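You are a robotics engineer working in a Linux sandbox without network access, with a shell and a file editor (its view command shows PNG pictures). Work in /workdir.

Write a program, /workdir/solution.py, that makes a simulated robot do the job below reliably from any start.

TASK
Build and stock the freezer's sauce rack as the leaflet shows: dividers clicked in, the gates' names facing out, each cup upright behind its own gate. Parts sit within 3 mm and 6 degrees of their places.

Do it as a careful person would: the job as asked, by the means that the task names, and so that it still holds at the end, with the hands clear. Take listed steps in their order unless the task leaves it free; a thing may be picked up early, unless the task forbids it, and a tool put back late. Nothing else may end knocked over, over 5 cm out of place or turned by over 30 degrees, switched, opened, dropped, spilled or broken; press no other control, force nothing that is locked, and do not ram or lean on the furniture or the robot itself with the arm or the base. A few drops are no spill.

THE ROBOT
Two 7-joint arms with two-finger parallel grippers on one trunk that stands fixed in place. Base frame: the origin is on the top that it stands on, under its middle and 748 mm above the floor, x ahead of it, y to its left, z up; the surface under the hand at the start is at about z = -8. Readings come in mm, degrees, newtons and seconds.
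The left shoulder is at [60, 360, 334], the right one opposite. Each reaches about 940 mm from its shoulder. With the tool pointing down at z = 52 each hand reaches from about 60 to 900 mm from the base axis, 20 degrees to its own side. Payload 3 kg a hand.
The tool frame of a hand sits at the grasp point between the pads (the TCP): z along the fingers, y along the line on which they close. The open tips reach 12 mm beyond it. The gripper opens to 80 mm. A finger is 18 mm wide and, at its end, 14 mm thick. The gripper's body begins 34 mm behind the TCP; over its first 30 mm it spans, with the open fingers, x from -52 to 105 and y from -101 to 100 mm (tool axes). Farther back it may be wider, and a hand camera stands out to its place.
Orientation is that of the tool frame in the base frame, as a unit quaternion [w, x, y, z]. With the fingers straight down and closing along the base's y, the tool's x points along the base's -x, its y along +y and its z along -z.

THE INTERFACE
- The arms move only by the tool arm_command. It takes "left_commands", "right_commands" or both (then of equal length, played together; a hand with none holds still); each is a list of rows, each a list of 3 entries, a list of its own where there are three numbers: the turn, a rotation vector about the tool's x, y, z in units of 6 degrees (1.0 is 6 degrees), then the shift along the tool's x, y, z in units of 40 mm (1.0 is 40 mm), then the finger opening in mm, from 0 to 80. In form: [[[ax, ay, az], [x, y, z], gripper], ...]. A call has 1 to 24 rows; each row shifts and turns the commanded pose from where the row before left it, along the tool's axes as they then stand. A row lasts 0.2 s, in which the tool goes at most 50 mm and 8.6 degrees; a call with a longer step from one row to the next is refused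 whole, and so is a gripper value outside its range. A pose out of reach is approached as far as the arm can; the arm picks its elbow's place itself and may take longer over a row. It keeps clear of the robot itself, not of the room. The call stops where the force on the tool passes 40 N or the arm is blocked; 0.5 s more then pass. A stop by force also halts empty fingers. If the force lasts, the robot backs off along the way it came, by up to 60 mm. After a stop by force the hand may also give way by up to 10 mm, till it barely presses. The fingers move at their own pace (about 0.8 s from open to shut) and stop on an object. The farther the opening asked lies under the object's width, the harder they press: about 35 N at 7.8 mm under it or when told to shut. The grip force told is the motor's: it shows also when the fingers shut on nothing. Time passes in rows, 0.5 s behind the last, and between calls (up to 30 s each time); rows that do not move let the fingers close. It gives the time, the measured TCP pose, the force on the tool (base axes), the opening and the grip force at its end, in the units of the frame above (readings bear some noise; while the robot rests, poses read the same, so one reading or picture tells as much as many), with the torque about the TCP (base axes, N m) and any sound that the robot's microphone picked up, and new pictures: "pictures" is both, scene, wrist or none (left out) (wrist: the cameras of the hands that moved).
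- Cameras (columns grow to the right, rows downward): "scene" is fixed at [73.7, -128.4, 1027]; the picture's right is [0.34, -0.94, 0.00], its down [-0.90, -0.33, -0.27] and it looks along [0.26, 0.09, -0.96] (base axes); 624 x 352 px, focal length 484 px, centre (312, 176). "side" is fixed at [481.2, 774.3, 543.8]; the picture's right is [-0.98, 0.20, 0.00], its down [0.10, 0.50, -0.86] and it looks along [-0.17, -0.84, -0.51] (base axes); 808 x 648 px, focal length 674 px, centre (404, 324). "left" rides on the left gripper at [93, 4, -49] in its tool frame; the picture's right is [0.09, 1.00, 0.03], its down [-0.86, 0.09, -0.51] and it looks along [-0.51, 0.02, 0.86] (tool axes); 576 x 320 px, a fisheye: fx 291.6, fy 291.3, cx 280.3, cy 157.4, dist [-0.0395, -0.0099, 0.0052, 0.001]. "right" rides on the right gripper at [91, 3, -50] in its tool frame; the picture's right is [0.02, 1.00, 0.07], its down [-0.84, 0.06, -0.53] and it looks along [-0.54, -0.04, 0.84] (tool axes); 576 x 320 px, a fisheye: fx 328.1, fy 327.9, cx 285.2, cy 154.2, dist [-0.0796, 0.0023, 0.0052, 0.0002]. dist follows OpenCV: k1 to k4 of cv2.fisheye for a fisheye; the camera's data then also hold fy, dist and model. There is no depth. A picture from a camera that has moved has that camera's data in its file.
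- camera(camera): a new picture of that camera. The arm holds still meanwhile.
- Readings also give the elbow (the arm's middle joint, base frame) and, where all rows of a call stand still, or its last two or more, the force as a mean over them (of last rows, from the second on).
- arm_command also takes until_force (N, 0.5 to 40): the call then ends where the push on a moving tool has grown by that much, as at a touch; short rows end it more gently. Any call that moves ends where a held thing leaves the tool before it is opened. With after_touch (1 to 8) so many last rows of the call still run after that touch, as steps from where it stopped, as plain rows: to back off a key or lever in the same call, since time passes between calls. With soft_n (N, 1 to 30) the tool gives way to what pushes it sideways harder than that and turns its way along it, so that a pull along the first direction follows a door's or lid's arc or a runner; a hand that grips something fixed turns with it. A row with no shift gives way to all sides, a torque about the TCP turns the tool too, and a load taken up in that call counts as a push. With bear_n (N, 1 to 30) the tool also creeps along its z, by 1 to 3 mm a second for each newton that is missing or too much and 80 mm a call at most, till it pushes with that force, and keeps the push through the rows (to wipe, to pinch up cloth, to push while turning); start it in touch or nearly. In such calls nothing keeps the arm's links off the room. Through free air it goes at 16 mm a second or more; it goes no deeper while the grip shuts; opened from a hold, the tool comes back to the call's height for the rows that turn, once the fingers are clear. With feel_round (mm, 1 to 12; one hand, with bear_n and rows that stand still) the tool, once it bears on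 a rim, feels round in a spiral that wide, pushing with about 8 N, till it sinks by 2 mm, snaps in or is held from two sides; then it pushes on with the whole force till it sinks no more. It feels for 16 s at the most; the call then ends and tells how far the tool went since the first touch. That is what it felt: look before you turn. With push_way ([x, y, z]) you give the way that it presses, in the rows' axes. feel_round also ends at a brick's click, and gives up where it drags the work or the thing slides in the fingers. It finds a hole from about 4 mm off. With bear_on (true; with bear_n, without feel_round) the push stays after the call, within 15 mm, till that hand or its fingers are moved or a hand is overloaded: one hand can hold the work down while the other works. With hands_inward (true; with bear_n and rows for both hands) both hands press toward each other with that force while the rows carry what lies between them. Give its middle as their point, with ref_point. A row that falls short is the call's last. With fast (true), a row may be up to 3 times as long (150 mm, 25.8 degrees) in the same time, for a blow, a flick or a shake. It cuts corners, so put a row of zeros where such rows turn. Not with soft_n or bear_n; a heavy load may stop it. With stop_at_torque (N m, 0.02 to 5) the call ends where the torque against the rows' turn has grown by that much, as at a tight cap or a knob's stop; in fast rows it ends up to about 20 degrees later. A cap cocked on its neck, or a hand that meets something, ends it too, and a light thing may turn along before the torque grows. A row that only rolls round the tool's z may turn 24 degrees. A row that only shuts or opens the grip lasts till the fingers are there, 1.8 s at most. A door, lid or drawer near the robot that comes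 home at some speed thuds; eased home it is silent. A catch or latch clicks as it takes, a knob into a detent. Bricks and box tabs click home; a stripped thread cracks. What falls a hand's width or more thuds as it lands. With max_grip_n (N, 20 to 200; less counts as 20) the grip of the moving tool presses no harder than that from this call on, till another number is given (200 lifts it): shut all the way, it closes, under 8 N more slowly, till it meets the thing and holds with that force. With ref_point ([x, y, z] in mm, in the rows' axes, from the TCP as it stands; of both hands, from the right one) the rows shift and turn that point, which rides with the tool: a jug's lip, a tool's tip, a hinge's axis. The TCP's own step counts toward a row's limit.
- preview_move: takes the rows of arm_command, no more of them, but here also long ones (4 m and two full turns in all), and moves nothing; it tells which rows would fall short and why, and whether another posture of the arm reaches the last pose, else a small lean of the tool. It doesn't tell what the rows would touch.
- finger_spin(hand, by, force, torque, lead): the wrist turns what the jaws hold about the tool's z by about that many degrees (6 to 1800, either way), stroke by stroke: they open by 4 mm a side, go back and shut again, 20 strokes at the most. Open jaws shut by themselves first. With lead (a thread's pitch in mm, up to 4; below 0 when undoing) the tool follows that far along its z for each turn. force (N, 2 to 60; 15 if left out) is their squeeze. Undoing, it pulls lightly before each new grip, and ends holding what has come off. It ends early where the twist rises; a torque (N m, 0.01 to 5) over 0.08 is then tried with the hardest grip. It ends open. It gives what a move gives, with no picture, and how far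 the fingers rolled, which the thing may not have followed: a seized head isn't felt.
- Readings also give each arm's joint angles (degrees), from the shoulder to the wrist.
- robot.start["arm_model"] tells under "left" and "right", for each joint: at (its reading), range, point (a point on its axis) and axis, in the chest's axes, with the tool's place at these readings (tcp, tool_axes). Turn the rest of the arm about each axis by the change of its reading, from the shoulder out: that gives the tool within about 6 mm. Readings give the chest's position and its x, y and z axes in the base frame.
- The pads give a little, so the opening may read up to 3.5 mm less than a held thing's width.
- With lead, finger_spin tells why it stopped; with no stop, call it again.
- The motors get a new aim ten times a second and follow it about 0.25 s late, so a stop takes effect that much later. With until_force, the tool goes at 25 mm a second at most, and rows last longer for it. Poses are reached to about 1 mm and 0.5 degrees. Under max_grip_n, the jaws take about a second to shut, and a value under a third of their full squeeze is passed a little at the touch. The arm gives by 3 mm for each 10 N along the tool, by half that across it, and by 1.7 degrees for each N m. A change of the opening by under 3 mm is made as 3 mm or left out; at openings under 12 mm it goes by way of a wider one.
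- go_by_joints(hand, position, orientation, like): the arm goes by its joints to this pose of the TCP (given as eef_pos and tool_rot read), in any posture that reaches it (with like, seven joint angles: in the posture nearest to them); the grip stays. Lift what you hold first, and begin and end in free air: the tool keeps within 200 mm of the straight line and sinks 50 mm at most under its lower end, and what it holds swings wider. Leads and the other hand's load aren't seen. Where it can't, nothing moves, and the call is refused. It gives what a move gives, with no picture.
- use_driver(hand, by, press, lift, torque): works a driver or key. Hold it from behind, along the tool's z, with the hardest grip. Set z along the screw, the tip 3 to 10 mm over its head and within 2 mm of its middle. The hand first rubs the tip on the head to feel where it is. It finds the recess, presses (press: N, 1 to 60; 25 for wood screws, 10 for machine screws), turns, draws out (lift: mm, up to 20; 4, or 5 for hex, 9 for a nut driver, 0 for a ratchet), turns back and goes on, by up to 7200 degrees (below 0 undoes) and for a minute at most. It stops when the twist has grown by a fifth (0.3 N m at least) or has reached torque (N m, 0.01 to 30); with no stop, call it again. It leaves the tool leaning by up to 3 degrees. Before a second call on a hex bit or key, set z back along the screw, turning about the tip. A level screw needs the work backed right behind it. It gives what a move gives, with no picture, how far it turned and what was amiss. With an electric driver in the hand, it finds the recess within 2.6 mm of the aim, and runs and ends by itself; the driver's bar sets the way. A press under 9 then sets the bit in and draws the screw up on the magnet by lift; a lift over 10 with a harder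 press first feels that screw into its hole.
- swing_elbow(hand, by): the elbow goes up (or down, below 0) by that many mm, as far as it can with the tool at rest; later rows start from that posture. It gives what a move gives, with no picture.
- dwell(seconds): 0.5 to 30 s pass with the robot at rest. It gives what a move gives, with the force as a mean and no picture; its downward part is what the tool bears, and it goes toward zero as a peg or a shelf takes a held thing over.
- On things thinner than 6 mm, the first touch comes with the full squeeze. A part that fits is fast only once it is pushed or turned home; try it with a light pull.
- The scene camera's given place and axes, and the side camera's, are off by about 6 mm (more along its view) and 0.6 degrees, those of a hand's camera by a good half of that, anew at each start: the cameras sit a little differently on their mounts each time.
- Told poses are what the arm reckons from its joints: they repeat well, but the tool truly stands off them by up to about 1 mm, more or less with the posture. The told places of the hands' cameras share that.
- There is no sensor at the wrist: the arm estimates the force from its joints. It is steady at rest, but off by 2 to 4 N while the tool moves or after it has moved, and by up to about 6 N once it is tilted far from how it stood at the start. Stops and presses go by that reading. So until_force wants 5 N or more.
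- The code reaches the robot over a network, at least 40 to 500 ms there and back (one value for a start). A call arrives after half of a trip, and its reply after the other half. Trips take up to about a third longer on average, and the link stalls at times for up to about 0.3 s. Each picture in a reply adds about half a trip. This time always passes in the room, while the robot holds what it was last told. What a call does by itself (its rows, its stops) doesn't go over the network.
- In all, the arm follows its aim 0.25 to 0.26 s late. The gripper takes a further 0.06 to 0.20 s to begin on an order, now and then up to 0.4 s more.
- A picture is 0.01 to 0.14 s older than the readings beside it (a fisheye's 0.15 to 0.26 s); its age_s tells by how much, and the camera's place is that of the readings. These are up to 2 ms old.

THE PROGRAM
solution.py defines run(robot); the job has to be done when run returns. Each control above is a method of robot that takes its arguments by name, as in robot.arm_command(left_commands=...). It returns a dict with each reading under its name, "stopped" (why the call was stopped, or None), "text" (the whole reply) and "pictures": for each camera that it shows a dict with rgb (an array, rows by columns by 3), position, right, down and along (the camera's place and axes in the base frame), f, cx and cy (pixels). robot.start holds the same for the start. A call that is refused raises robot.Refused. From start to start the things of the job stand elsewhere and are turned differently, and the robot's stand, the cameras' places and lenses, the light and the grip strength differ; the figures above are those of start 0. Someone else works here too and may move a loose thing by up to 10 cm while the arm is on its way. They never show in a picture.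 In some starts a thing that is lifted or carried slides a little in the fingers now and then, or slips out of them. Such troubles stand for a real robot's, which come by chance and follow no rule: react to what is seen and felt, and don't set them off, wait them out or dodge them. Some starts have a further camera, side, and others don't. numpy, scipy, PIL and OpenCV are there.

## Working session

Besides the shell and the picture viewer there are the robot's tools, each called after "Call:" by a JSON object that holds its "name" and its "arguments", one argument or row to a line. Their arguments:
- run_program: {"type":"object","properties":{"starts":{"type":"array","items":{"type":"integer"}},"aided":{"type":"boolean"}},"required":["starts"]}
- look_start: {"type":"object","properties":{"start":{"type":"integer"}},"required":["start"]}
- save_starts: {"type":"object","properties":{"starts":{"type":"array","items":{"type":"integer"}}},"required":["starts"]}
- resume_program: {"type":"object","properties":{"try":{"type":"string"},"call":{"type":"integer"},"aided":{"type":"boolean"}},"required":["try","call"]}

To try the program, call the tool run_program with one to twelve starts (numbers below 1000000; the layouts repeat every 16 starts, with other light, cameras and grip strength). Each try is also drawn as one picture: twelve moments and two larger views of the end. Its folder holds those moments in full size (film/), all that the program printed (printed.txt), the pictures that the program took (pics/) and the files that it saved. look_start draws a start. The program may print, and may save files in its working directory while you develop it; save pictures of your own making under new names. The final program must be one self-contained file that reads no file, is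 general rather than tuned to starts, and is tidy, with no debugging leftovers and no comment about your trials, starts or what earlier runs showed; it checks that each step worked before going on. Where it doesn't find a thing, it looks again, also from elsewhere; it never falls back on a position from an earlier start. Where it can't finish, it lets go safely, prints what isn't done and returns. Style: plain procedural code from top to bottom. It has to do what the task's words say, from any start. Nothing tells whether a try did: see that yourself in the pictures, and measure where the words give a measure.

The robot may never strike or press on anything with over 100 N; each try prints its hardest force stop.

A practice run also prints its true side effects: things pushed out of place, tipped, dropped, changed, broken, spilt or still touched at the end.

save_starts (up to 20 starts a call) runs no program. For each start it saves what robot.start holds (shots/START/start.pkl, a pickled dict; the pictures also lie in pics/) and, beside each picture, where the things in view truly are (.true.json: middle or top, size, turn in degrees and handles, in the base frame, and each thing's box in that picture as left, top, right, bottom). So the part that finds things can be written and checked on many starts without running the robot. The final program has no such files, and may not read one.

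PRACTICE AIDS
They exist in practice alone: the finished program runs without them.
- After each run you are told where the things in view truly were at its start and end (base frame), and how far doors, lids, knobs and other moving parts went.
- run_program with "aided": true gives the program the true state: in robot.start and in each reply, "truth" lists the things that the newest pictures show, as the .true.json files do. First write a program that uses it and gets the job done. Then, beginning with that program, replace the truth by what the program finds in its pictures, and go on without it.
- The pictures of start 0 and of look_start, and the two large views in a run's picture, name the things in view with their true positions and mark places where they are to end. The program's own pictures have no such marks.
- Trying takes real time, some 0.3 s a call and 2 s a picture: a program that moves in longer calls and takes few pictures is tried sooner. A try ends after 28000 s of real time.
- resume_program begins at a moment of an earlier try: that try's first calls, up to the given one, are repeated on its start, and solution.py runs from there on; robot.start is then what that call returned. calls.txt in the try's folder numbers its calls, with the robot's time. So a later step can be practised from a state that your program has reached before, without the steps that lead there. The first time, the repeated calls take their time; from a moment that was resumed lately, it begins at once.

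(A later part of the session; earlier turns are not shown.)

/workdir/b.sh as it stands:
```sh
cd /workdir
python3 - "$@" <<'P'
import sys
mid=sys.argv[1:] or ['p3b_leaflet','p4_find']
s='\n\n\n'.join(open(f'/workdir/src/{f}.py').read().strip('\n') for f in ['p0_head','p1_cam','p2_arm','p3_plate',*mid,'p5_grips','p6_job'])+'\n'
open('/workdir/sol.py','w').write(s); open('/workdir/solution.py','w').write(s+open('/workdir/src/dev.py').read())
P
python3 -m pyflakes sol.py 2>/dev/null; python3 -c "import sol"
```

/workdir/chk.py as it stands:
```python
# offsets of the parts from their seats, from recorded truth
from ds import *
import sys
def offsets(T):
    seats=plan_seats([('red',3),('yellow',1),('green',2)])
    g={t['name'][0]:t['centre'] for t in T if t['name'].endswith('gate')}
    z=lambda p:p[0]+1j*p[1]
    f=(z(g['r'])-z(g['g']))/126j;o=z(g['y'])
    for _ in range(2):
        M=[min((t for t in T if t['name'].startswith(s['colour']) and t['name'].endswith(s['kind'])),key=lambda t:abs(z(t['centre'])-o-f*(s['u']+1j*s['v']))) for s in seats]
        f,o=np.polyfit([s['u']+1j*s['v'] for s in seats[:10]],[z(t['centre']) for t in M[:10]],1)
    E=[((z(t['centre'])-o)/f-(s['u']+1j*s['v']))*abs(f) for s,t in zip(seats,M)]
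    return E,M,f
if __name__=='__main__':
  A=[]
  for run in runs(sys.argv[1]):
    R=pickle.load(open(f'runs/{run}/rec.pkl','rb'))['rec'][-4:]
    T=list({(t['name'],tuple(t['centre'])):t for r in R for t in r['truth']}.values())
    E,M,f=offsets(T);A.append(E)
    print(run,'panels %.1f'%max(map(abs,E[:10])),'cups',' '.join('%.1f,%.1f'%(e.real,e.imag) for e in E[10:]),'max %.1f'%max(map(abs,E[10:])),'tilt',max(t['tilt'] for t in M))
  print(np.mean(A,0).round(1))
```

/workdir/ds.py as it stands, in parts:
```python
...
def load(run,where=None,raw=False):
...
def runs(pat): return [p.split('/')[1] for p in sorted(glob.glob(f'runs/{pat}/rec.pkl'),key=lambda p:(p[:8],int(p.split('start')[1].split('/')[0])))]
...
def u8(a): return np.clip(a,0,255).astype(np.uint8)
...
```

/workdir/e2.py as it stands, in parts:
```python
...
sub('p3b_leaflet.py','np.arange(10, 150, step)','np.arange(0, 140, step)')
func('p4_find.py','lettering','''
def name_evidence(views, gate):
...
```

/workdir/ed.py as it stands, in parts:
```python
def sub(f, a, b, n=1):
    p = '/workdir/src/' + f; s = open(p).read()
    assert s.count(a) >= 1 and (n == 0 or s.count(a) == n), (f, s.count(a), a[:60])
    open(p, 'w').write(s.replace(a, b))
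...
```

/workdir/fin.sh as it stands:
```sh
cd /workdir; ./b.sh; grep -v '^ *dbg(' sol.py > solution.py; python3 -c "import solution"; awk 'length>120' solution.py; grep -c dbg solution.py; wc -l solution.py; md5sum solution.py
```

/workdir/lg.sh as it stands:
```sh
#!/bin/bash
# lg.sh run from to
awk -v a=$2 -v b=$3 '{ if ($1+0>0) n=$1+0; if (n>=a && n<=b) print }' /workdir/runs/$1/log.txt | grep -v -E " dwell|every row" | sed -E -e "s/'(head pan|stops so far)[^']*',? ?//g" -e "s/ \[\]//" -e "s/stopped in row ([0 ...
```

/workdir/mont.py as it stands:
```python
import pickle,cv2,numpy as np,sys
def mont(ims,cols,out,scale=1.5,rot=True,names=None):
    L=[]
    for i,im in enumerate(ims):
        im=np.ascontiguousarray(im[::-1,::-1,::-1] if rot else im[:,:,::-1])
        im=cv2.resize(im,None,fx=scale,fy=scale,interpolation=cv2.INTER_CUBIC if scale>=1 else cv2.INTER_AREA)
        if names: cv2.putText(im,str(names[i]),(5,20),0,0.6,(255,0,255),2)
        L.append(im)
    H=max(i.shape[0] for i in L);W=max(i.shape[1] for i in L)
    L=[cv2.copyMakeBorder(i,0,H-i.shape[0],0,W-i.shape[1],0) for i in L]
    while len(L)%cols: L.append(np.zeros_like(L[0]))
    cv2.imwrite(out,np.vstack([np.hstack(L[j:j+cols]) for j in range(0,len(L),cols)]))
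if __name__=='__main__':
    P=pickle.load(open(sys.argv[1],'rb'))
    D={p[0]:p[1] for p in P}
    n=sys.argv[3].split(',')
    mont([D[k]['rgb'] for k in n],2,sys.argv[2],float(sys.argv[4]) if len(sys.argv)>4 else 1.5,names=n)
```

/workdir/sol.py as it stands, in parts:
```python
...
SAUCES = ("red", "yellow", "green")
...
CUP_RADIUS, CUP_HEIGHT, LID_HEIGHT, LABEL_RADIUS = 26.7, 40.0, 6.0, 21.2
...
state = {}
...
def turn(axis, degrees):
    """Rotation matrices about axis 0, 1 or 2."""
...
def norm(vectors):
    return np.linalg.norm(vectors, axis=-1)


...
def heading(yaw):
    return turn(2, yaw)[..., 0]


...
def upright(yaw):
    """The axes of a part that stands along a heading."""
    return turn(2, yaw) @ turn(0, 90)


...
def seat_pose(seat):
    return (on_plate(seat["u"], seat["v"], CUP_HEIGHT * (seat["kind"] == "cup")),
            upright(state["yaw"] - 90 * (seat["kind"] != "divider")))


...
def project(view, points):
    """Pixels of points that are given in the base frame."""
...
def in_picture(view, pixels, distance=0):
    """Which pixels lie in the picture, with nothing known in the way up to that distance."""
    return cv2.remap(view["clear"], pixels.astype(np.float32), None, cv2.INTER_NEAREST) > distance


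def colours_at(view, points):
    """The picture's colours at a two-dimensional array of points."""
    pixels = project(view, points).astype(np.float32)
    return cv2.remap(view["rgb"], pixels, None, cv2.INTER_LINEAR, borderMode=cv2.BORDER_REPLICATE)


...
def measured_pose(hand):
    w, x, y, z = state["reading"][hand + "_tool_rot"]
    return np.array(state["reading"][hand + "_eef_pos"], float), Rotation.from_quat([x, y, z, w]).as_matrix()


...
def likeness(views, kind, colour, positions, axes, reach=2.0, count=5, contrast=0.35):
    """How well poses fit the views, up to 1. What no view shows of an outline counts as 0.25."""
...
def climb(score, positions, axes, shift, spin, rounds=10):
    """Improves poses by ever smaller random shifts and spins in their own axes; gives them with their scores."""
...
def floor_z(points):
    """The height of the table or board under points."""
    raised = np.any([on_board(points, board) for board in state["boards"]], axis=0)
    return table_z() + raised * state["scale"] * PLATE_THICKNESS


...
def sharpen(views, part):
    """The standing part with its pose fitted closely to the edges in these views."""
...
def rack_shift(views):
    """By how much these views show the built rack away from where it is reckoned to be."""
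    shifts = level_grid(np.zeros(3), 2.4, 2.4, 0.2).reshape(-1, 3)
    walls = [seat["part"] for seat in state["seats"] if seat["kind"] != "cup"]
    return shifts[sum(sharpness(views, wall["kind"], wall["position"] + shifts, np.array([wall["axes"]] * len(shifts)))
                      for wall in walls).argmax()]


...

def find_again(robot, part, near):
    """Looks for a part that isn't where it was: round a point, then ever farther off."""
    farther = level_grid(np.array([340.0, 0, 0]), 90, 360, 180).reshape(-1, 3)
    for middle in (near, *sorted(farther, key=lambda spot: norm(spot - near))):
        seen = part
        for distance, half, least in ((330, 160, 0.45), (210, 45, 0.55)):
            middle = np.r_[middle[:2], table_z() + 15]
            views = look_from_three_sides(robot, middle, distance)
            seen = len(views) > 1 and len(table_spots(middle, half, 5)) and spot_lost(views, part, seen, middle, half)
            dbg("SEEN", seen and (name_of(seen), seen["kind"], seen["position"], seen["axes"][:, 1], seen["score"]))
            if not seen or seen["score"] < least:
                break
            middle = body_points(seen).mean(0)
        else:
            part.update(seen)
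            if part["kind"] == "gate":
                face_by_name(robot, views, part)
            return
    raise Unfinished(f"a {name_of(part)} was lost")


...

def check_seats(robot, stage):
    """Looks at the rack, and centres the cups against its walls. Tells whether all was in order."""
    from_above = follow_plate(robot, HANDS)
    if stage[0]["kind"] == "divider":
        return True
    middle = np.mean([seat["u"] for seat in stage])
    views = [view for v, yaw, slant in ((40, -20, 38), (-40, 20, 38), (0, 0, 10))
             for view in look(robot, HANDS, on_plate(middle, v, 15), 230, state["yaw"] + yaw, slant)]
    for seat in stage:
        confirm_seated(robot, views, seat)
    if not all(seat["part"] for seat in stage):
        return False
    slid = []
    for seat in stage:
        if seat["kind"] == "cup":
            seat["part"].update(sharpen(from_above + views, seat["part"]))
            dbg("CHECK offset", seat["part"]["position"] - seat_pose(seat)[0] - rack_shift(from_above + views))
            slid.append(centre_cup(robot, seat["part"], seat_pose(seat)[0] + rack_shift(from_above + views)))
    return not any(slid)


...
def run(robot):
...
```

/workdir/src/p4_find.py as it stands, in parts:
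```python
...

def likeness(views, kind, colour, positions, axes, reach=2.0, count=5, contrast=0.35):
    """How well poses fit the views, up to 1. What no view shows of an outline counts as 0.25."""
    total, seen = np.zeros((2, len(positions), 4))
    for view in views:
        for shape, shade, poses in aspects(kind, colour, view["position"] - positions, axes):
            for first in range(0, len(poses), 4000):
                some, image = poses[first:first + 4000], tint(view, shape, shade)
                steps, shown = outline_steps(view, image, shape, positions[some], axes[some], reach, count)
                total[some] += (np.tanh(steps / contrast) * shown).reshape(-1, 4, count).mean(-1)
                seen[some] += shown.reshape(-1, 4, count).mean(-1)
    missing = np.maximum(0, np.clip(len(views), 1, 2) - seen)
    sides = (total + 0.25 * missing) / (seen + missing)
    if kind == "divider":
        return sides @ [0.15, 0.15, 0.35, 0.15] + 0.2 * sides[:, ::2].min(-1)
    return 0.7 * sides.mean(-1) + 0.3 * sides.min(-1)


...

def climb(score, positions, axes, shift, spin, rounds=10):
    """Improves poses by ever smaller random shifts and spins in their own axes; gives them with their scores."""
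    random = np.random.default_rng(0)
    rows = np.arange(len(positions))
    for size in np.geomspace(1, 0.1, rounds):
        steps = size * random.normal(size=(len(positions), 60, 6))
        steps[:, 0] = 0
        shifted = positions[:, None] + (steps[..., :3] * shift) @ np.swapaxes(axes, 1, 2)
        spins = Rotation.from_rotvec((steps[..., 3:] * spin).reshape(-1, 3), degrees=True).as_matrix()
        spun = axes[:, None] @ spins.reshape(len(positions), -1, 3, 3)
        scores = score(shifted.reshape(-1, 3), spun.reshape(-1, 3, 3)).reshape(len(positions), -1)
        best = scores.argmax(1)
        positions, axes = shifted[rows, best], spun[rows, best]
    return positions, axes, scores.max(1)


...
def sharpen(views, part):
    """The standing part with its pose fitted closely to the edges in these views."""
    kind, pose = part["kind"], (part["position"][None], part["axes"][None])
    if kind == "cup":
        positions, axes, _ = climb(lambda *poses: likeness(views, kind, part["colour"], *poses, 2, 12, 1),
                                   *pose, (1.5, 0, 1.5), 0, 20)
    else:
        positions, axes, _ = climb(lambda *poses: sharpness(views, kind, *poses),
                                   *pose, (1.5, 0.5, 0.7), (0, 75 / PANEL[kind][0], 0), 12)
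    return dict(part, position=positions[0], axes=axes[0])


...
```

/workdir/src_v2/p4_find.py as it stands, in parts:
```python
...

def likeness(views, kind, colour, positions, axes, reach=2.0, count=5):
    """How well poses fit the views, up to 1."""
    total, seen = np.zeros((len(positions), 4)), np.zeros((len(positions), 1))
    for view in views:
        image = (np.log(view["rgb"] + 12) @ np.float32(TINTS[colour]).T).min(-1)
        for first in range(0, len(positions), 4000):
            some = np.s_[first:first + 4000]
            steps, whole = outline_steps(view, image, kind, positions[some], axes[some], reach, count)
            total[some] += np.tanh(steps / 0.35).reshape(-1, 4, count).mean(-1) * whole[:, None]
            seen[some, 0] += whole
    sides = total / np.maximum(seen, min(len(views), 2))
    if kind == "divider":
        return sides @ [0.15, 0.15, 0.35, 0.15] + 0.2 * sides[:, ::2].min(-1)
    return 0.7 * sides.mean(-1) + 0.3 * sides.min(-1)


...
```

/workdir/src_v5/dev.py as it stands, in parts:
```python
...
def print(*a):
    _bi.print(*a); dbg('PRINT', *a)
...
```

Call:
{"name": "run_program", "arguments": {
  "starts": [64,68,69,70],
  "aided": true
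}}

```text
start 64: the program ran to its end; ended at 1361 s after 788 calls; force stops 0; side effects: none; picture: runs/028_start64/film.png
truly, at the start (base frame, mm): red marinara gate middle [513.0, -260.0, 18.0], turned 101.0 degrees; black back stop middle [502.0, -182.0, 25.0], turned 98.0 degrees; red marinara cup middle [375.0, -282.0, 13.0], turned -88.0 degrees; red marinara cup middle [351.0, -171.0, 13.0], turned -93.0 degrees; red marinara cup middle [376.0, -367.0, 13.0], turned -75.0 degrees; yellow alfredo gate middle [444.0, -190.0, 18.0], turned -82.0 degrees; black back stop middle [455.0, -268.0, 25.0], turned -78.0 degrees; yellow alfredo cup middle [230.0, -278.0, 13.0], turned -10.0 degrees; green pesto gate middle [524.0, -338.0, 18.0], turned 98.0 degrees; black back stop middle [465.0, -346.0, 25.0], turned -82.0 degrees; green pesto cup middle [311.0, -407.0, 13.0], turned -111.0 degrees; green pesto cup middle [195.0, -156.0, 13.0], turned 93.0 degrees; white divider middle [316.0, 314.0, 17.0], turned 92.0 degrees; white divider middle [317.0, 269.0, 17.0], turned 92.0 degrees; white divider middle [319.0, 224.0, 17.0], turned 92.0 degrees; white divider middle [320.0, 178.0, 17.0], turned 91.0 degrees
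truly, at the end (base frame, mm): red marinara gate middle [222.0, 53.0, 17.0], turned -82.0 degrees; black back stop middle [359.0, -59.0, 25.0], turned 97.0 degrees; red marinara cup middle [310.0, 65.0, 27.0], turned -158.0 degrees; red marinara cup middle [254.0, 58.0, 27.0], turned 123.0 degrees; red marinara cup middle [367.0, 72.0, 27.0], turned 113.0 degrees; yellow alfredo gate middle [231.0, -11.0, 17.0], turned -83.0 degrees; black back stop middle [398.0, 77.0, 25.0], turned 98.0 degrees; yellow alfredo cup middle [262.0, -8.0, 27.0], turned -44.0 degrees; green pesto gate middle [240.0, -75.0, 17.0], turned -83.0 degrees; black back stop middle [294.0, -3.0, 25.0], turned -82.0 degrees; green pesto cup middle [328.0, -65.0, 27.0], turned 170.0 degrees; green pesto cup middle [272.0, -72.0, 27.0], turned 78.0 degrees; white divider middle [314.0, 98.0, 17.0], turned 98.0 degrees; white divider middle [322.0, 34.0, 17.0], turned 98.0 degrees; white divider middle [331.0, -31.0, 17.0], turned 98.0 degrees; white divider middle [339.0, -95.0, 17.0], turned 98.0 degrees

start 68: the program ran to its end; ended at 1697 s after 842 calls; force stops 1, the hardest at 42 N; side effects: none; picture: runs/028_start68/film.png
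truly, at the start (base frame, mm): red marinara gate middle [511.0, -138.0, 17.0], turned 107.0 degrees; black back stop middle [455.0, -154.0, 24.0], turned -73.0 degrees; red marinara cup middle [346.0, -148.0, 12.0], turned -52.0 degrees; red marinara cup middle [179.0, -186.0, 12.0], turned -74.0 degrees; red marinara cup middle [373.0, -352.0, 12.0], turned -111.0 degrees; yellow alfredo gate middle [477.0, -229.0, 17.0], turned 106.0 degrees; black back stop middle [533.0, -212.0, 24.0], turned -70.0 degrees; yellow alfredo cup middle [392.0, -217.0, 12.0], turned 76.0 degrees; green pesto gate middle [556.0, -287.0, 17.0], turned -70.0 degrees; black back stop middle [500.0, -304.0, 24.0], turned -77.0 degrees; green pesto cup middle [223.0, -271.0, 12.0], turned -50.0 degrees; green pesto cup middle [231.0, -370.0, 12.0], turned -161.0 degrees; white divider middle [260.0, 346.0, 16.0], turned 142.0 degrees; white divider middle [296.0, 319.0, 16.0], turned 142.0 degrees; white divider middle [331.0, 291.0, 16.0], turned 142.0 degrees; white divider middle [367.0, 264.0, 16.0], turned 142.0 degrees
truly, at the end (base frame, mm): red marinara gate middle [238.0, 73.0, 16.0], turned -81.0 degrees; black back stop middle [412.0, 102.0, 23.0], turned -80.0 degrees; red marinara cup middle [268.0, 78.0, 25.0], turned -67.0 degrees; red marinara cup middle [325.0, 87.0, 25.0], turned -63.0 degrees; red marinara cup middle [380.0, 96.0, 25.0], turned -17.0 degrees; yellow alfredo gate middle [249.0, 9.0, 16.0], turned -80.0 degrees; black back stop middle [311.0, 19.0, 23.0], turned -80.0 degrees; yellow alfredo cup middle [279.0, 14.0, 25.0], turned 77.0 degrees; green pesto gate middle [259.0, -55.0, 16.0], turned -81.0 degrees; black back stop middle [377.0,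 -35.0, 23.0], turned -81.0 degrees; green pesto cup middle [290.0, -49.0, 25.0], turned -11.0 degrees; green pesto cup middle [346.0, -40.0, 25.0], turned -116.0 degrees; white divider middle [327.0, 120.0, 16.0], turned 99.0 degrees; white divider middle [338.0, 56.0, 16.0], turned 99.0 degrees; white divider middle [348.0, -7.0, 16.0], turned 100.0 degrees; white divider middle [359.0, -71.0, 16.0], turned 99.0 degrees

start 69: the program ran to its end; ended at 1110 s after 667 calls; force stops 1, the hardest at 40 N; side effects: none; picture: runs/028_start69/film.png
truly, at the start (base frame, mm): red marinara gate middle [405.0, -292.0, 18.0], turned -96.0 degrees; black back stop middle [462.0, -298.0, 25.0], turned -96.0 degrees; red marinara cup middle [156.0, -102.0, 13.0], turned -82.0 degrees; red marinara cup middle [330.0, -283.0, 13.0], turned -103.0 degrees; red marinara cup middle [175.0, -453.0, 13.0], turned -165.0 degrees; yellow alfredo gate middle [389.0, -442.0, 18.0], turned 84.0 degrees; black back stop middle [397.0, -367.0, 25.0], turned 84.0 degrees; yellow alfredo cup middle [289.0, -360.0, 13.0], turned -89.0 degrees; green pesto gate middle [445.0, -448.0, 18.0], turned -96.0 degrees; black back stop middle [454.0, -373.0, 25.0], turned 84.0 degrees; green pesto cup middle [117.0, -188.0, 13.0], turned -88.0 degrees; green pesto cup middle [306.0, -446.0, 13.0], turned -111.0 degrees; white divider middle [384.0, 279.0, 18.0], turned 83.0 degrees; white divider middle [379.0, 236.0, 18.0], turned 83.0 degrees; white divider middle [374.0, 193.0, 18.0], turned 83.0 degrees; white divider middle [369.0, 149.0, 18.0], turned 83.0 degrees
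truly, at the end (base frame, mm): red marinara gate middle [225.0, -41.0, 18.0], turned -77.0 degrees; black back stop middle [391.0, -2.0, 25.0], turned -77.0 degrees; red marinara cup middle [255.0, -34.0, 27.0], turned -105.0 degrees; red marinara cup middle [308.0, -22.0, 27.0], turned -61.0 degrees; red marinara cup middle [362.0, -10.0, 27.0], turned -167.0 degrees; yellow alfredo gate middle [240.0, -102.0, 18.0], turned -77.0 degrees; black back stop middle [299.0, -88.0, 25.0], turned 103.0 degrees; yellow alfredo cup middle [270.0, -95.0, 27.0], turned -73.0 degrees; green pesto gate middle [254.0, -163.0, 18.0], turned -77.0 degrees; black back stop middle [367.0, -136.0, 25.0], turned 103.0 degrees; green pesto cup middle [284.0, -156.0, 27.0], turned -97.0 degrees; green pesto cup middle [337.0, -143.0, 27.0], turned -78.0 degrees; white divider middle [308.0, 10.0, 17.0], turned 103.0 degrees; white divider middle [323.0, -50.0, 17.0], turned 103.0 degrees; white divider middle [337.0, -111.0, 17.0], turned 103.0 degrees; white divider middle [351.0, -172.0, 17.0], turned 103.0 degrees

start 70: the program ran to its end; ended at 1925 s after 1006 calls; force stops 0; side effects: none; picture: runs/028_start70/film.png
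truly, at the start (base frame, mm): red marinara gate middle [562.0, -234.0, 25.0], turned -108.0 degrees; black back stop middle [586.0, -160.0, 32.0], turned 72.0 degrees; red marinara cup middle [292.0, -227.0, 20.0], turned -78.0 degrees; red marinara cup middle [186.0, -79.0, 20.0], turned -41.0 degrees; red marinara cup middle [360.0, -144.0, 20.0], turned -33.0 degrees; yellow alfredo gate middle [483.0, -291.0, 25.0], turned -108.0 degrees; black back stop middle [530.0, -142.0, 32.0], turned 72.0 degrees; yellow alfredo cup middle [230.0, -261.0, 20.0], turned 4.0 degrees; green pesto gate middle [506.0, -216.0, 25.0], turned -108.0 degrees; black back stop middle [538.0, -308.0, 32.0], turned 72.0 degrees; green pesto cup middle [365.0, -216.0, 20.0], turned -95.0 degrees; green pesto cup middle [323.0, -347.0, 20.0], turned 36.0 degrees; white divider middle [288.0, 373.0, 24.0], turned 116.0 degrees; white divider middle [308.0, 332.0, 24.0], turned 116.0 degrees; white divider middle [327.0, 292.0, 24.0], turned 116.0 degrees; white divider middle [347.0, 252.0, 24.0], turned 116.0 degrees
truly, at the end (base frame, mm): red marinara gate middle [245.0, 62.0, 24.0], turned -80.0 degrees; black back stop middle [318.0, 9.0, 32.0], turned 100.0 degrees; red marinara cup middle [387.0, 87.0, 34.0], turned -18.0 degrees; red marinara cup middle [276.0, 66.0, 34.0], turned -14.0 degrees; red marinara cup middle [331.0, 77.0, 34.0], turned 52.0 degrees; yellow alfredo gate middle [257.0, -1.0, 24.0], turned -80.0 degrees; black back stop middle [418.0, 93.0, 32.0], turned 100.0 degrees; yellow alfredo cup middle [285.0, 3.0, 34.0], turned 93.0 degrees; green pesto gate middle [268.0, -65.0, 24.0], turned -80.0 degrees; black back stop middle [385.0, -44.0, 32.0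], turned 100.0 degrees; green pesto cup middle [300.0, -60.0, 34.0], turned -52.0 degrees; green pesto cup middle [354.0, -51.0, 33.0], turned 129.0 degrees; white divider middle [333.0, 110.0, 24.0], turned 100.0 degrees; white divider middle [345.0, 47.0, 24.0], turned 100.0 degrees; white divider middle [356.0, -17.0, 24.0], turned 100.0 degrees; white divider middle [368.0, -80.0, 24.0], turned 100.0 degrees
```

```bash
cd /workdir; python3 chk.py '028*'; for r in 64 68 69 70; do echo "== $r"; python3 ev.py 028_start$r | sed 's/ C..\[[^ ]*//g; s/ Co\[[^ ]*//g' | grep -E "DROP|hand|lay|SLIP|fall|roug" | cut -c1-150; done; grep -hE "limit at|crack" runs/028*/log.txt | cut -c1-150; grep -h -A3 "arm . take_over" runs/028*/log.txt | sed 's/ q \[.*//; s/<hand_over<bring//' | cut -c1-110 | head -24
```

```text
028_start64 panels 0.6 cups -0.4,-1.0 0.4,0.5 -0.2,0.0 0.1,-0.6 1.0,-0.9 0.3,-1.4 max 1.4 tilt 0
028_start68 panels 0.7 cups -0.5,0.0 -0.8,0.4 0.0,-0.1 -1.0,-0.3 0.0,0.7 -0.1,0.4 max 1.1 tilt 0
028_start69 panels 0.6 cups 0.8,-0.1 0.3,0.2 -0.3,-0.3 0.1,-1.1 0.4,-0.2 0.0,0.2 max 1.1 tilt 0
028_start70 panels 0.8 cups -2.3,-0.4 -0.0,-1.2 -0.6,-0.1 -0.3,-0.2 1.3,-0.7 -0.6,-1.4 max 2.4 tilt 0
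[-0.3-0.1j -0.3-0.2j  0. -0.j  -0.3-0.3j -0.2+0.2j  0.3+0.2j -0. +0.j   0.1+0.2j  0.4-0.2j  0.3+0.2j -0.6-0.4j -0. -0.j  -0.3-0.1j -0.3-0.5j  0.7-0.3j -0.1-0.6j]
== 64
321 yellow cup seat seat l pick322 o51.9 DROP0.4 S350(yc 0.88 t97/80 e5) S363(yc 0.83 t87/80 e6)
365 yellow cup fall pass l pick366 o45.2 hand371 o51.9 set384
446 red cup seat seat l pick447 o51.9 DROP0.29 S475(rc 0.71 t180/180 e0) S488(rc 0.77 t180/180 e1)
490 red cup fall pass l pick491 o44.1 hand496 o51.9 set512
529 red cup seat seat l pick530 o51.9 DROP1.0 S559(rc 0.93 t0/0 e1) S571(rc 0.99 t0/0 e1)
626 green cup seat seat l pick627 o51.9 DROP0.0 S658(gc 0.96 t0/0 e1) S671(gc 1.04 t0/0 e1)
698 green cup seat seat l pick699 o51.5 DROP0.74 S728(gc 0.75 t77/80 e4) S737(gc 0.85 t82/80 e1)
739 green cup fall pass r pick740 o44.9 hand745 o51.9 set758 follow771 check776
== 68
120 white divider seat seat r pick121 o3.8 set126 SLIP129 S143(wd 0.76 t0/0 e1) S152(wd 0.81 t0/0 e1)
368 yellow cup seat seat r pick369 o51.8 DROP1.0 S396(yc 0.93 t0/0 e1) S408(yc 0.94 t0/0 e1)
436 red cup seat seat r pick437 o51.8 DROP0.36 S465(rc 0.87 t76/81 e3) S474(rc 0.85 t78/81 e1)
476 red cup fall pass r pick477 o42.7 hand482 o51.4 set494
508 red cup seat seat l pick509 o51.8 DROP0.78 S536(rc 0.92 t16/15 e1) S547(rc 0.93 t14/15 e1)
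550 red cup fall seat l pick551 o0.0 S566(rc 0.92 t14/10 e2) S577(rc 0.93 t0/10 e4)
614 red cup seat seat r pick615 o51.4 DROP0.48 S640(rc 0.83 t180/180 e2) S649(rc 0.85 t180/180 e1)
651 red cup fall pass r pick652 o43.8 hand657 o51.4 set672
763 green cup seat seat r pick764 o51.4 DROP1.0 S792(gc 0.96 t0/0 e1) S801(gc 0.99 t0/0 e1)
== 69
326 yellow cup seat seat l pick327 o49.3 DROP0.28 S358(yc 0.94 t0/0 e1) S369(yc 0.98 t0/0 e1)
541 green cup seat seat l pick542 o49.3 DROP0.09 S575(gc 0.92 t0/0 e1) S592(gc 0.98 t0/0 e1)
== 70
188 red gate seat seat r pick189 o3.9 SLIP193 S207(rg 1.05 t0/0 e1) S220(rg 1.09 t0/0 e1)
249 yellow gate seat seat r pick250 o3.9 SLIP254 S266(yg 0.97 t0/0 e3) S275(yg 1.06 t0/0 e2)
392 yellow cup seat seat l pick393 o51.1 DROP0.76 S423(yc 0.93 t96/80 e5) S432(yc 0.89 t85/80 e8)
434 yellow cup fall pass r pick435 o44.5 hand440 o50.7 set453 follow471 set474 follow491 set494 S519(yc 0.88 t0/0 e1) S532(yc 0.92 t0/0 e1)
561 red cup seat seat l pick562 o51.1 DROP0.27 S589(rc 0.92 t0/0 e1) S599(rc 0.98 t0/0 e1)
714 red cup seat seat l pick715 o51.1 DROP0.18 S743(rc 0.91 t0/0 e1) S756(rc 0.97 t0/0 e1)
783 green cup seat seat l pick784 o51.1 SLIP794 S810(gc 0.88 t0/0 e1) S819(gc 0.98 t0/0 e1)
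821 green cup seat seat r pick822 o51.1 DROP0.12 S849(gc 0.82 t0/0 e1) S858(gc 0.98 t0/0 e1)
888 green cup seat seat l pick889 o51.1 DROP0.45 S916(gc 0.93 t0/0 e1) S928(gc 0.93 t0/0 e1)
713 1454.8 arm l let_go<set_down<seat_held_part<bring [290.9, -50.2, 49.6] F [1.8, -1.5, -0.3] o 61.6 0.2 q [44, 22, 14, 141, -16, 18, 7] ['stopped in
235 409.9 arm r lower_till_touch<feel_into_slots<set_down<seat_held_part<bring [258.9, -161.6, 37.7] F [0.6, -0.8, -0.9] o 3.7 43.8 q [86, 10, -38, 17
377 652.6 arm r take_over [347.1, -29.3, 170.4] F [0.2, 0.4, -0.3] o 52.3 3.9
379 655.7 arm l let_go<take_over [330.2, -0.3, 169.9] F [-0.9, -2.7, 2.4] o 50.7 0.1
380 656.5 arm r close_on<take_over [347.2, -29.2, 170.2] F [0.6, 0.8, -0.4] o 51.9 18.7
381 657.4 arm l let_go<withdraw [330.3, -0.3, 170.0] F [-0.8, -2.6, 2.3] o 56.9 0.0
--
503 884.9 arm r take_over [330.5, -39.8, 169.4] F [0.4, -0.4, 2.5] o 52.6 6.4
505 888.5 arm l let_go<take_over [330.4, -0.2, 169.6] F [-1.1, -3.7, 5.6] o 49.5 0.0
506 889.3 arm r close_on<take_over [330.4, -39.8, 169.0] F [0.2, -0.4, 2.5] o 51.9 19.2
507 890.3 arm l let_go<withdraw [330.4, -0.2, 169.6] F [-1.1, -3.8, 5.6] o 55.4 0.0
--
751 1300.0 arm l take_over [348.3, 25.6, 180.6] F [-1.9, -1.6, 7.4] o 52.3 4.4
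753 1303.1 arm r let_go<take_over [330.0, -0.5, 169.7] F [0.6, -0.3, -0.1] o 50.7 0.0
754 1303.9 arm l close_on<take_over [348.5, 25.7, 179.9] F [-0.5, -1.7, 5.4] o 51.9 18.9
755 1304.9 arm r let_go<withdraw [330.0, -0.5, 170.1] F [0.6, 0.1, 0.6] o 56.6 0.1
--
487 988.5 arm l take_over [338.2, 33.9, 174.9] F [3.5, -4.1, -1.3] o 51.4 5.5
489 992.6 arm r let_go<take_over [329.6, -0.1, 170.2] F [1.2, -1.3, -2.1] o 48.3 0.2
490 994.0 arm l close_on<take_over [337.9, 33.8, 174.8] F [3.6, -4.8, -1.4] o 51.4 18.9
491 995.3 arm r let_go<withdraw [329.6, -0.1, 170.2] F [1.2, -1.5, -2.0] o 54.2 0.1
--
664 1367.9 arm l take_over [330.4, 38.9, 170.1] F [0.6, -3.3, 3.7] o 51.8 8.1
666 1371.8 arm r let_go<take_over [330.1, -0.2, 169.9] F [-0.6, -0.6, -5.6] o 49.3 0.0
667 1373.1 arm l close_on<take_over [331.1, 39.0, 169.6] F [2.2, -3.8, 2.4] o 51.4 19.8
668 1374.4 arm r let_go<withdraw [330.2, -0.2, 169.8] F [-0.7, -0.7, -5.7] o 55.3 0.2
```

```bash
cd /workdir && cat > t39.py <<'P'
from ds import *
from chk import offsets
from multiprocessing import Pool
def fit(vs,p,sp,reach,contrast,dz=0):
    P,A,_=climb(lambda *q:likeness(vs,'cup',p['colour'],*q,reach,12,contrast),sp[None],upright(0)[None],(1.5,dz,1.5),0,20);return P[0]
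def one(run):
    V=load(run)
    T=list({(t['name'],tuple(t['centre'])):t for r in V[-4:] for t in r['truth']}.values());E,M,f=offsets(T)
    chk=[v for v in V if 'check_seats' in v['where'] and 'find_again' not in v['where']][-4:]
    rows=[];R=turn(2,state['yaw']);cs=rack_shift(chk);top=[chk[0],chk[3]];ts=rack_shift(top)
    for seat,e in zip(state['seats'],E):
        if seat['kind']!='cup':continue
        sp=seat_pose(seat)[0];p=seat['part'];r=[int(run[:3])*100+int(run.split('start')[1]),SAUCES.index(seat['colour'])]
        for vs,s,a in ((chk,cs,(2,1)),(chk,cs,(1,1)),(chk,cs,(1,1,1)),(top,cs,(2,1)),(top,ts,(1,1)),(chk,cs,(1,.35))):
            c=(fit(vs,p,sp,*a)-sp-s)@R;r+=[c[0]-e.real,c[1]-e.imag]
        rows.append(r)
    return rows
with Pool(2) as p: A=np.vstack(p.map(one,runs('017*')+runs('025*')+runs('026_start6[23567]')+runs('028*')))
for k,n in enumerate(('now','reach1','reach1 free z','top','top1 own','r1 c.35')):
    for c in range(3):
        d=A[A[:,1]==c][:,2+2*k:4+2*k];print(n,SAUCES[c],d.mean(0).round(2).tolist(),d.std(0).round(2).tolist(),np.sort(norm(d))[-3:])
Y=A[A[:,1]==1];print(Y[np.argsort(-Y[:,2])[:5]])
P
OMP_NUM_THREADS=1 python3 t39.py; W=175 ./lg.sh 028_start68 710 714;  W=175 ./lg.sh 028_start69 234 238
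```

```text
now red [0.31, 0.09] [0.32, 0.41] [1.  1.  1.2]
now yellow [0.4, -0.04] [0.84, 0.39] [1.3 3.3 3.4]
now green [0.03, -0.12] [0.37, 0.36] [0.9 1.  1.1]
reach1 red [0.21, 0.61] [1.3, 1.63] [2.9 2.9 3. ]
reach1 yellow [0.52, 0.5] [1.8, 1.44] [2.9 2.9 5.2]
reach1 green [0.68, 1.15] [1.27, 1.15] [2.8 3.  3.1]
reach1 free z red [0.22, 0.64] [1.41, 1.68] [3.3 3.7 4.2]
reach1 free z yellow [0.34, 0.5] [1.92, 1.19] [2.8 2.9 3.4]
reach1 free z green [0.61, 0.98] [1.33, 1.29] [2.8 2.9 3.1]
top red [0.26, 0.05] [0.36, 0.5] [1.1 1.5 2.6]
top yellow [0.39, -0.05] [0.83, 0.39] [1.2 2.8 3.7]
top green [0.01, -0.15] [0.41, 0.45] [1.1 1.2 1.2]
top1 own red [0.41, 0.16] [1.61, 1.48] [2.9 2.9 3. ]
top1 own yellow [0.66, 0.29] [1.48, 1.59] [2.8 2.8 3.2]
top1 own green [0.55, 0.99] [1.48, 1.19] [3.  3.  3.1]
r1 c.35 red [0.51, 0.28] [1.31, 1.8] [3.  3.  3.3]
r1 c.35 yellow [0.8, 0.58] [1.49, 1.57] [2.9 3.  3. ]
r1 c.35 green [0.67, 1.07] [1.14, 1.36] [2.8 2.9 2.9]
[[2662.     1.     3.4   -0.2    2.4    0.1    2.8   -0.2    3.7   -0.3    2.2   -0.2    2.6    0.3]
 [2870.     1.     3.2   -0.7    5.1   -1.3    2.4    0.5   -0.2    0.    -1.    -2.3    2.    -0.5]
 [1736.     1.     0.9   -0.9    2.9   -0.     2.8   -0.1    0.6   -0.3    2.5   -0.5    2.9   -0. ]
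 [2868.     1.     0.8   -0.1   -1.6    0.3   -1.7    0.3    0.7   -0.2    0.8    2.     3.    -0.4]
 [2666.     1.     0.7   -0.1    0.4    2.2   -1.4    0.2    0.8   -0.1    0.8    2.1    0.9    2.3]]
710 1446.3 arm l lower_till_touch [290.3,-50.3,112.8] F [1.4,-2.0,-2.5] o 51.4 19.1 
711 1452.0 arm l lower_till_touch [290.7,-49.7,55.0] F [1.3,-1.8,-0.7] o 51.4 19.0 
712 1453.8 arm l lower_till_touch [290.8,-50.2,49.7] F [2.3,-1.0,-0.4] o 51.4 18.7 ["TOUCH
713 1454.8 arm l let_go [290.9,-50.2,49.6] F [1.8,-1.5,-0.3] o 61.6 0.2 ['stopped in row 1 (left hand): the force on the tool passed its limit at 42 N (the readings are from a
714 1456.2 arm l measure_cup [290.4,-50.0,72.3] F [1.1,-1.0,-1.5] o 57.7 0.2 
234 408.0 arm r lower_till_touch [259.1,-162.2,48.1] F [0.6,-0.1,-1.8] o 3.7 43.9 
235 409.9 arm r lower_till_touch [258.9,-161.6,37.7] F [0.6,-0.8,-0.9] o 3.7 43.8 ['stopped in row 7 (right hand): the force on the tool passed its limit at 40 N (the readings
236 410.7 arm r rise [258.7,-161.6,42.4] F [0.2,-0.4,-1.6] o 3.7 44.0 
237 411.5 arm r lower_till_touch [253.4,-161.3,43.0] F [1.5,-0.3,-0.1] o 3.7 44.1 
238 413.4 arm r lower_till_touch [253.8,-161.2,29.2] F [-0.9,3.6,0.6] o 3.7 43.9 
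```

```bash
cd /workdir && cat > t40.py <<'P'
from ds import *
ims=[];N=[]
for run in ('026_start62','028_start70'):
    V=load(run);chk=V[-4:];seat=state['seats'][10];sp=seat_pose(seat)[0];p=sharpen(chk,dict(seat['part'],position=sp))['position']
    t=[t for t in chk[0]['truth'] if t['name'].startswith('yellow') and t['name'].endswith('cup')][0];tp=np.r_[t['centre'][:2],sp[2]];print(sp,p,tp,seat['part']['position'],rack_shift(chk))
    for v in chk:
        c=project(v,sp);im=cv2.resize(cv2.getRectSubPix(u8(v['rgb']),(110,110),tuple(map(float,c))),None,fx=3.4,fy=3.4,interpolation=cv2.INTER_CUBIC)
        for cen,col in((p,(0,0,255)),(tp,(255,0,0))):
            for q in (project(v,cen+state['scale']*LABEL_RADIUS*heading(np.arange(0,360,10)))-c+55)*3.4: cv2.circle(im,q.astype(int).tolist(),0,col,3)
        ims.append(im);N.append(str(v['n']))
mont(ims,4,'v/a.png',1,names=N)
P
python3 t40.py
```

```text
[308.4 -35.2  47.4] [308.3 -36.6  47.4] [305.  -37.   47.4] [308.3 -36.6  47.4] [-0.2 -1.   0. ]
[287.9   3.2  54. ] [287.9   2.3  54. ] [285.   3.  54.] [287.9   2.4  54. ] [-1.  -0.2  0. ]
```

View /workdir/v/a.png

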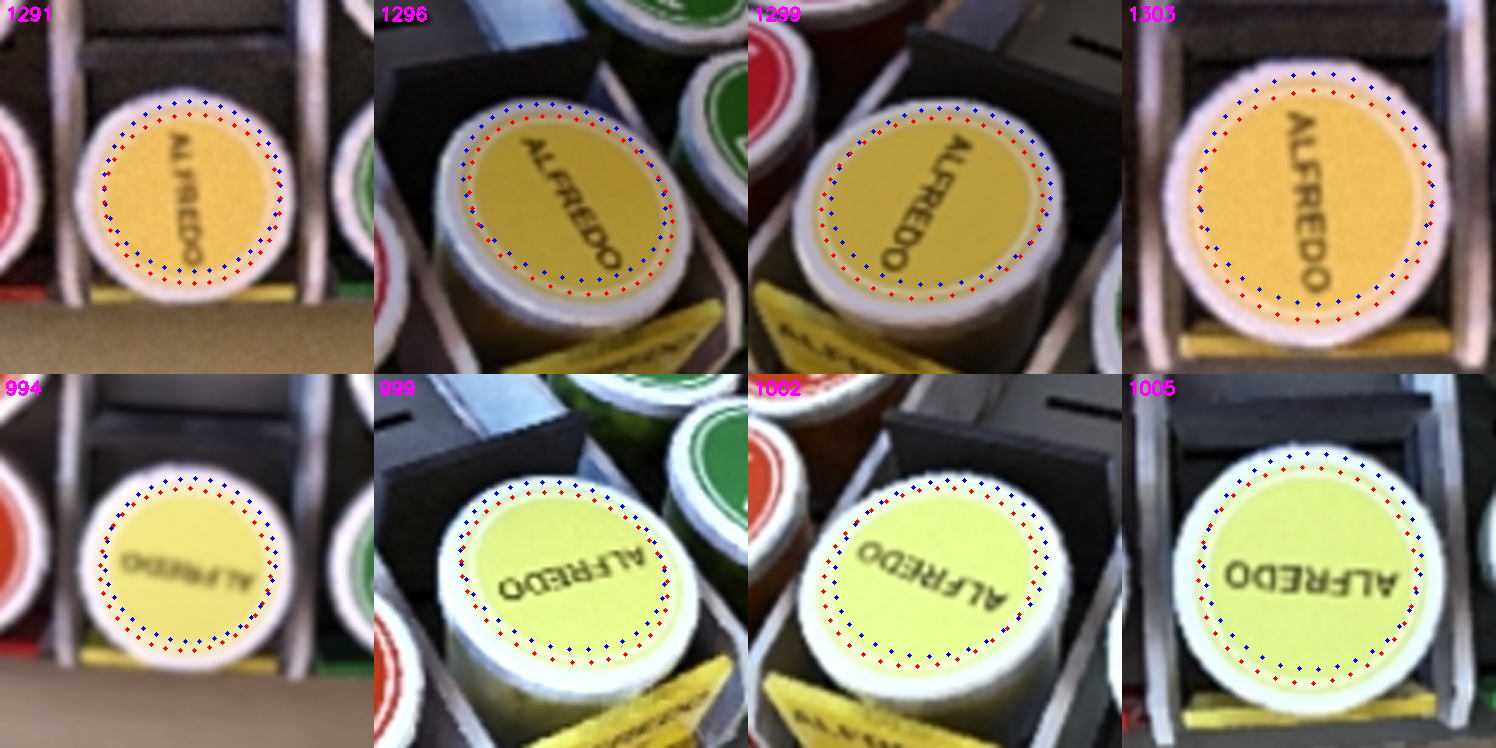

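```bash
cd /workdir && cat > t41.py <<'P'
from ds import *
from chk import offsets
from multiprocessing import Pool
def roundness(views,P,radii,mode):
    rings=state['scale']*(np.array(radii)[:,None,None]*heading(np.arange(0,360,10)));tot=0
    for v in views:
        pts=P[:,None]+rings.reshape(-1,3);sh=in_picture(v,project(v,pts)).reshape(len(P),len(radii),-1).all(1)
        b=colours_at(v,pts)[...,2].reshape(len(P),len(radii),-1)
        if mode=='norm':
            b=b-b.mean(1,keepdims=True);b/=np.linalg.norm(b,axis=1,keepdims=True)+20
            tot=tot+norm((b*sh[:,None]).mean(-1))
        elif mode=='grad':
            tot=tot+np.maximum(0,(np.diff(b,axis=1)*sh[:,None]).mean(-1)).__pow__(2).sum(-1)**.5
        else:
            b=b-b.mean(1,keepdims=True);tot=tot+norm((b*sh[:,None]).mean(-1))
    return tot
VAR=[None,(np.arange(19.5,25,.75),'norm'),(np.arange(17,25.1,.8),'norm'),(np.arange(17,25.1,.8),'grad'),(np.arange(19.5,25,.75),'raw')]
def fit(vs,p,sp,var):
    if var is None: return sharpen(vs,dict(p,position=sp))['position']
    return climb(lambda P,A:roundness(vs,P,*var),sp[None]+[2,1,0],upright(0)[None],(1.5,0,1.5),0,20)[0][0]
def one(run):
    V=load(run)
    T=list({(t['name'],tuple(t['centre'])):t for r in V[-4:] for t in r['truth']}.values());E,M,f=offsets(T)
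    chk=[v for v in V if 'check_seats' in v['where'] and 'find_again' not in v['where']][-4:]
    rows=[];R=turn(2,state['yaw']);cs=rack_shift(chk)
    for seat,e in zip(state['seats'],E):
        if seat['kind']!='cup':continue
        sp=seat_pose(seat)[0];p=seat['part'];r=[0,SAUCES.index(seat['colour'])]
        for var in VAR:
            c=(fit(chk,p,sp,var)-sp-cs)@R;r+=[c[0]-e.real,c[1]-e.imag]
        rows.append(r)
    for a,b in zip(V,V[1:]):
        if a['where'].startswith('measure_cup') and a['where']==b['where'] and b['n']-a['n']==3:
            h=a['camera'];pos=np.array(a['reading'][h+'_eef_pos']);t=min((t for t in a['truth'] if t['name'].endswith('cup')),key=lambda t:norm((t['centre']-pos)[:2]))
            if t['tilt']>1: continue
            sp=np.array(t['centre'],float);sp[2]=floor_z(sp)+state['scale']*CUP_HEIGHT;p=dict(kind='cup',colour=t['name'].split()[0],axes=upright(0));r=[1+('set_down' in a['where']),SAUCES.index(p['colour'])]
            for var in VAR: r+=list((fit([a,b],p,sp,var)-sp)[:2])
            rows.append(r)
    return rows
with Pool(2) as p: A=np.vstack(p.map(one,runs('017*')+runs('025*')+runs('026_start6[23567]')+runs('028*')))
for k,n in enumerate(VAR):
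    for w in range(3):
        print(k,('check','pick','set')[w],*['| %s %s'%(d.std(0).round(2).tolist(),np.sort(norm(d))[-2:]) for c in range(3) for d in [A[(A[:,1]==c)&(A[:,0]==w)][:,2+2*k:4+2*k]]],A[A[:,0]==w][:,2+2*k:4+2*k].mean(0))
P
OMP_NUM_THREADS=1 python3 t41.py
```

```text
0 check | [0.34, 0.43] [1.2 1.3] | [0.82, 0.37] [3.2 3.4] | [0.35, 0.36] [1.  1.1] [ 0.2 -0. ]
0 pick | [0.51, 0.45] [1.7 1.8] | [0.44, 0.43] [1.2 1.6] | [0.47, 0.49] [1.6 2. ] [ 0.1 -0.1]
0 set | [0.48, 0.51] [1.4 1.5] | [0.5, 0.56] [1.4 1.5] | [0.46, 0.47] [1.6 1.6] [ 0.1 -0. ]
1 check | [0.33, 0.44] [1.3 1.8] | [0.3, 0.31] [0.7 1. ] | [0.35, 0.37] [1.1 1.1] [0.2 0. ]
1 pick | [0.54, 0.49] [1.7 1.8] | [0.5, 0.64] [2.  2.5] | [0.48, 0.65] [2.5 3.1] [ 0.1 -0.1]
1 set | [0.54, 0.54] [1.4 1.5] | [0.6, 0.55] [1.4 1.5] | [0.54, 0.51] [1.6 1.9] [ 0.2 -0. ]
2 check | [0.33, 0.43] [1.1 1.1] | [0.31, 0.31] [0.7 1. ] | [0.37, 0.36] [1.  1.1] [0.2 0.1]
2 pick | [0.54, 0.48] [1.7 1.8] | [0.47, 0.52] [1.3 1.9] | [0.48, 0.56] [1.7 2.5] [ 0.1 -0.1]
2 set | [0.53, 0.53] [1.4 1.4] | [0.59, 0.55] [1.4 1.5] | [0.53, 0.51] [1.7 1.9] [ 0.1 -0. ]
3 check | [0.33, 0.41] [1.4 1.4] | [0.35, 0.38] [1.  1.4] | [0.38, 0.38] [1.1 1.1] [0.2 0. ]
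3 pick | [0.55, 0.5] [1.8 1.8] | [0.48, 0.53] [1.4 2. ] | [0.49, 0.56] [1.8 2.5] [ 0.1 -0.2]
3 set | [0.55, 0.54] [1.5 1.5] | [0.61, 0.55] [1.4 1.6] | [0.55, 0.53] [1.7 2. ] [ 0.2 -0. ]
4 check | [0.34, 0.43] [1.3 1.4] | [1.0, 0.38] [1.  5.7] | [0.35, 0.38] [1.1 1.2] [0.2 0.1]
4 pick | [0.55, 0.52] [1.8 2.4] | [0.78, 1.08] [3.  5.9] | [0.47, 0.54] [1.7 2.4] [ 0.2 -0.1]
4 set | [0.53, 0.54] [1.4 1.5] | [0.59, 0.56] [1.4 1.5] | [0.54, 0.56] [1.9 1.9] [ 0.2 -0. ]
```

```bash
cd /workdir && python3 - <<'P'
from ed import *
sub('p4_find.py','''def climb(score,''','''def roundness(views, positions):
    """How alike the step from a cup's label to its white lid looks all round each of these middles."""
    rings = state["scale"] * np.linspace(LABEL_RADIUS - 4, LABEL_RADIUS + 4, 11)[:, None, None] * heading(np.r_[:360:10])
    points, shape = positions[:, None] + rings.reshape(-1, 3), (len(positions), *rings.shape[:2])
    total = np.zeros(len(positions))
    for view in views:
        shown = in_picture(view, project(view, points)).reshape(shape).all(1, keepdims=True)
        blues = colours_at(view, points)[..., 2].reshape(shape)
        profiles = blues - blues.mean(1, keepdims=True)
        total += norm((shown * profiles / (np.linalg.norm(profiles, axis=1, keepdims=True) + 20)).mean(-1))
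    return total


def climb(score,''')
sub('p4_find.py','''    rings = state["scale"] * np.linspace(LABEL_RADIUS - 4, LABEL_RADIUS + 4, 11)[:, None, None] * heading(np.r_[:360:10])
''','''    radii = state["scale"] * (LABEL_RADIUS + np.linspace(-4.2, 3.8, 11))
    rings = radii[:, None, None] * heading(np.arange(0, 360, 10))
''')
sub('p4_find.py','''        positions, axes, _ = climb(lambda *poses: likeness(views, kind, part["colour"], *poses, 2, 12, 1),
                                   *pose, (1.5, 0, 1.5), 0, 20)
''','''        positions, axes, _ = climb(lambda middles, _: roundness(views, middles), *pose, (1.5, 0, 1.5), 0, 20)
''')
sub('p4_find.py','reach=2.0, count=5, contrast=0.35):','reach=2.0, count=5):')
sub('p4_find.py','np.tanh(steps / contrast)','np.tanh(steps / 0.35)')
P
./b.sh; python3 - <<'P'
s=open('/workdir/t41.py').read()
a=s.index('def roundness');b=s.index('def one')
s=s[:a]+'''VAR=[(0,0,0),(5.5,0,0),(-5.5,0,0),(0,5.5,0)]
def fit(vs,p,sp,var): return sharpen(vs,dict(p,position=sp+var))['position']
'''+s[b:]
open('/workdir/t42.py','w').write(s)
P
OMP_NUM_THREADS=1 python3 t42.py
```

```text
0 check | [0.34, 0.43] [1.1 1.1] | [0.31, 0.31] [0.7 1. ] | [0.37, 0.36] [1.1 1.1] [0.2 0.1]
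0 pick | [0.54, 0.48] [1.7 1.8] | [0.47, 0.52] [1.3 1.9] | [0.48, 0.56] [1.7 2.5] [ 0.1 -0.1]
0 set | [0.53, 0.53] [1.4 1.4] | [0.6, 0.56] [1.4 1.5] | [0.53, 0.51] [1.7 1.8] [ 0.1 -0. ]
1 check | [0.34, 0.43] [1.1 1.2] | [0.31, 0.31] [0.7 1. ] | [0.37, 0.36] [1.1 1.1] [0.2 0.1]
1 pick | [0.54, 0.48] [1.8 1.8] | [0.47, 0.52] [1.3 1.9] | [0.47, 0.56] [1.7 2.5] [ 0.1 -0.1]
1 set | [0.53, 0.53] [1.4 1.4] | [0.6, 0.55] [1.3 1.5] | [0.53, 0.51] [1.6 1.9] [ 0.1 -0. ]
2 check | [0.33, 0.43] [1.1 1.2] | [0.31, 0.31] [0.7 1. ] | [0.37, 0.35] [1.1 1.1] [0.2 0.1]
2 pick | [0.54, 0.48] [1.7 1.8] | [0.48, 0.52] [1.3 1.9] | [0.48, 0.56] [1.7 2.5] [ 0.1 -0.1]
2 set | [0.53, 0.54] [1.4 1.4] | [0.6, 0.55] [1.4 1.5] | [0.53, 0.51] [1.7 1.8] [ 0.1 -0. ]
3 check | [0.33, 0.43] [1.  1.1] | [0.31, 0.31] [0.7 1. ] | [0.37, 0.36] [1.1 1.1] [0.2 0.1]
3 pick | [0.54, 0.48] [1.8 1.8] | [0.47, 0.52] [1.3 1.9] | [0.48, 0.56] [1.7 2.5] [ 0.1 -0.1]
3 set | [0.53, 0.53] [1.4 1.4] | [0.6, 0.56] [1.3 1.5] | [0.53, 0.51] [1.7 1.9] [ 0.1 -0. ]
```

```bash
cd /workdir && sed -i 's/^# \(-*\) setting down$/# \1 setting down and sliding/' src/p6_job.py && ./fin.sh && cp -r src src_v6 && python3 - <<'P'
import ast,re
s=open('/workdir/solution.py').read();t=ast.parse(s)
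names=[n.name for n in t.body if isinstance(n,(ast.FunctionDef,ast.ClassDef))]+[x.id for n in t.body if isinstance(n,ast.Assign) for tg in n.targets for x in ast.walk(tg) if isinstance(x,ast.Name)]+[a.asname or a.name for n in t.body if isinstance(n,(ast.Import,ast.ImportFrom)) for a in n.names]
used=[n.id for n in ast.walk(t) if isinstance(n,ast.Name) and isinstance(n.ctx,ast.Load)]
print('unused',[n for n in names if n not in used])
import builtins
for f in t.body:
    if isinstance(f,ast.FunctionDef):
        st={n.id for n in ast.walk(f) if isinstance(n,ast.Name) and not isinstance(n.ctx,ast.Load)}|{a.arg for a in ast.walk(f) if isinstance(a,ast.arg)}|{h.name for h in ast.walk(f) if isinstance(h,ast.ExceptHandler) and h.name}
        ld={n.id for n in ast.walk(f) if isinstance(n,ast.Name) and isinstance(n.ctx,ast.Load)}
        if st-ld-{'_'} or ld-st-set(names)-set(dir(builtins)): print(f.name,st-ld-{'_'},ld-st-set(names)-set(dir(builtins)))
print([l.strip() for l in s.split('\n') if re.match(r'\s+#',l)]);print(re.findall(r'open\(|pickle|truth|print\(',s))
P
```

```text
0
1795 solution.py
a7228b7cea61f1e803ea47437a4a0c32  solution.py
unused ['run']
fit_plate_and_mounts set() {'misfit'}
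["# What reaches the picture's border is the table.", '# Less is enough to show that the part still stands where it stood.', "# A cup is taken below its middle, except where the rack's walls may leave no room for that.", '# The part may have slid in the fingers, so the height of the top is felt beside the slots.', "# What was taken for the top was a neighbour's edge.", "# Till the work and the leaflet are measured, the arms stay high and out of the table's far part."]
['print(']
```

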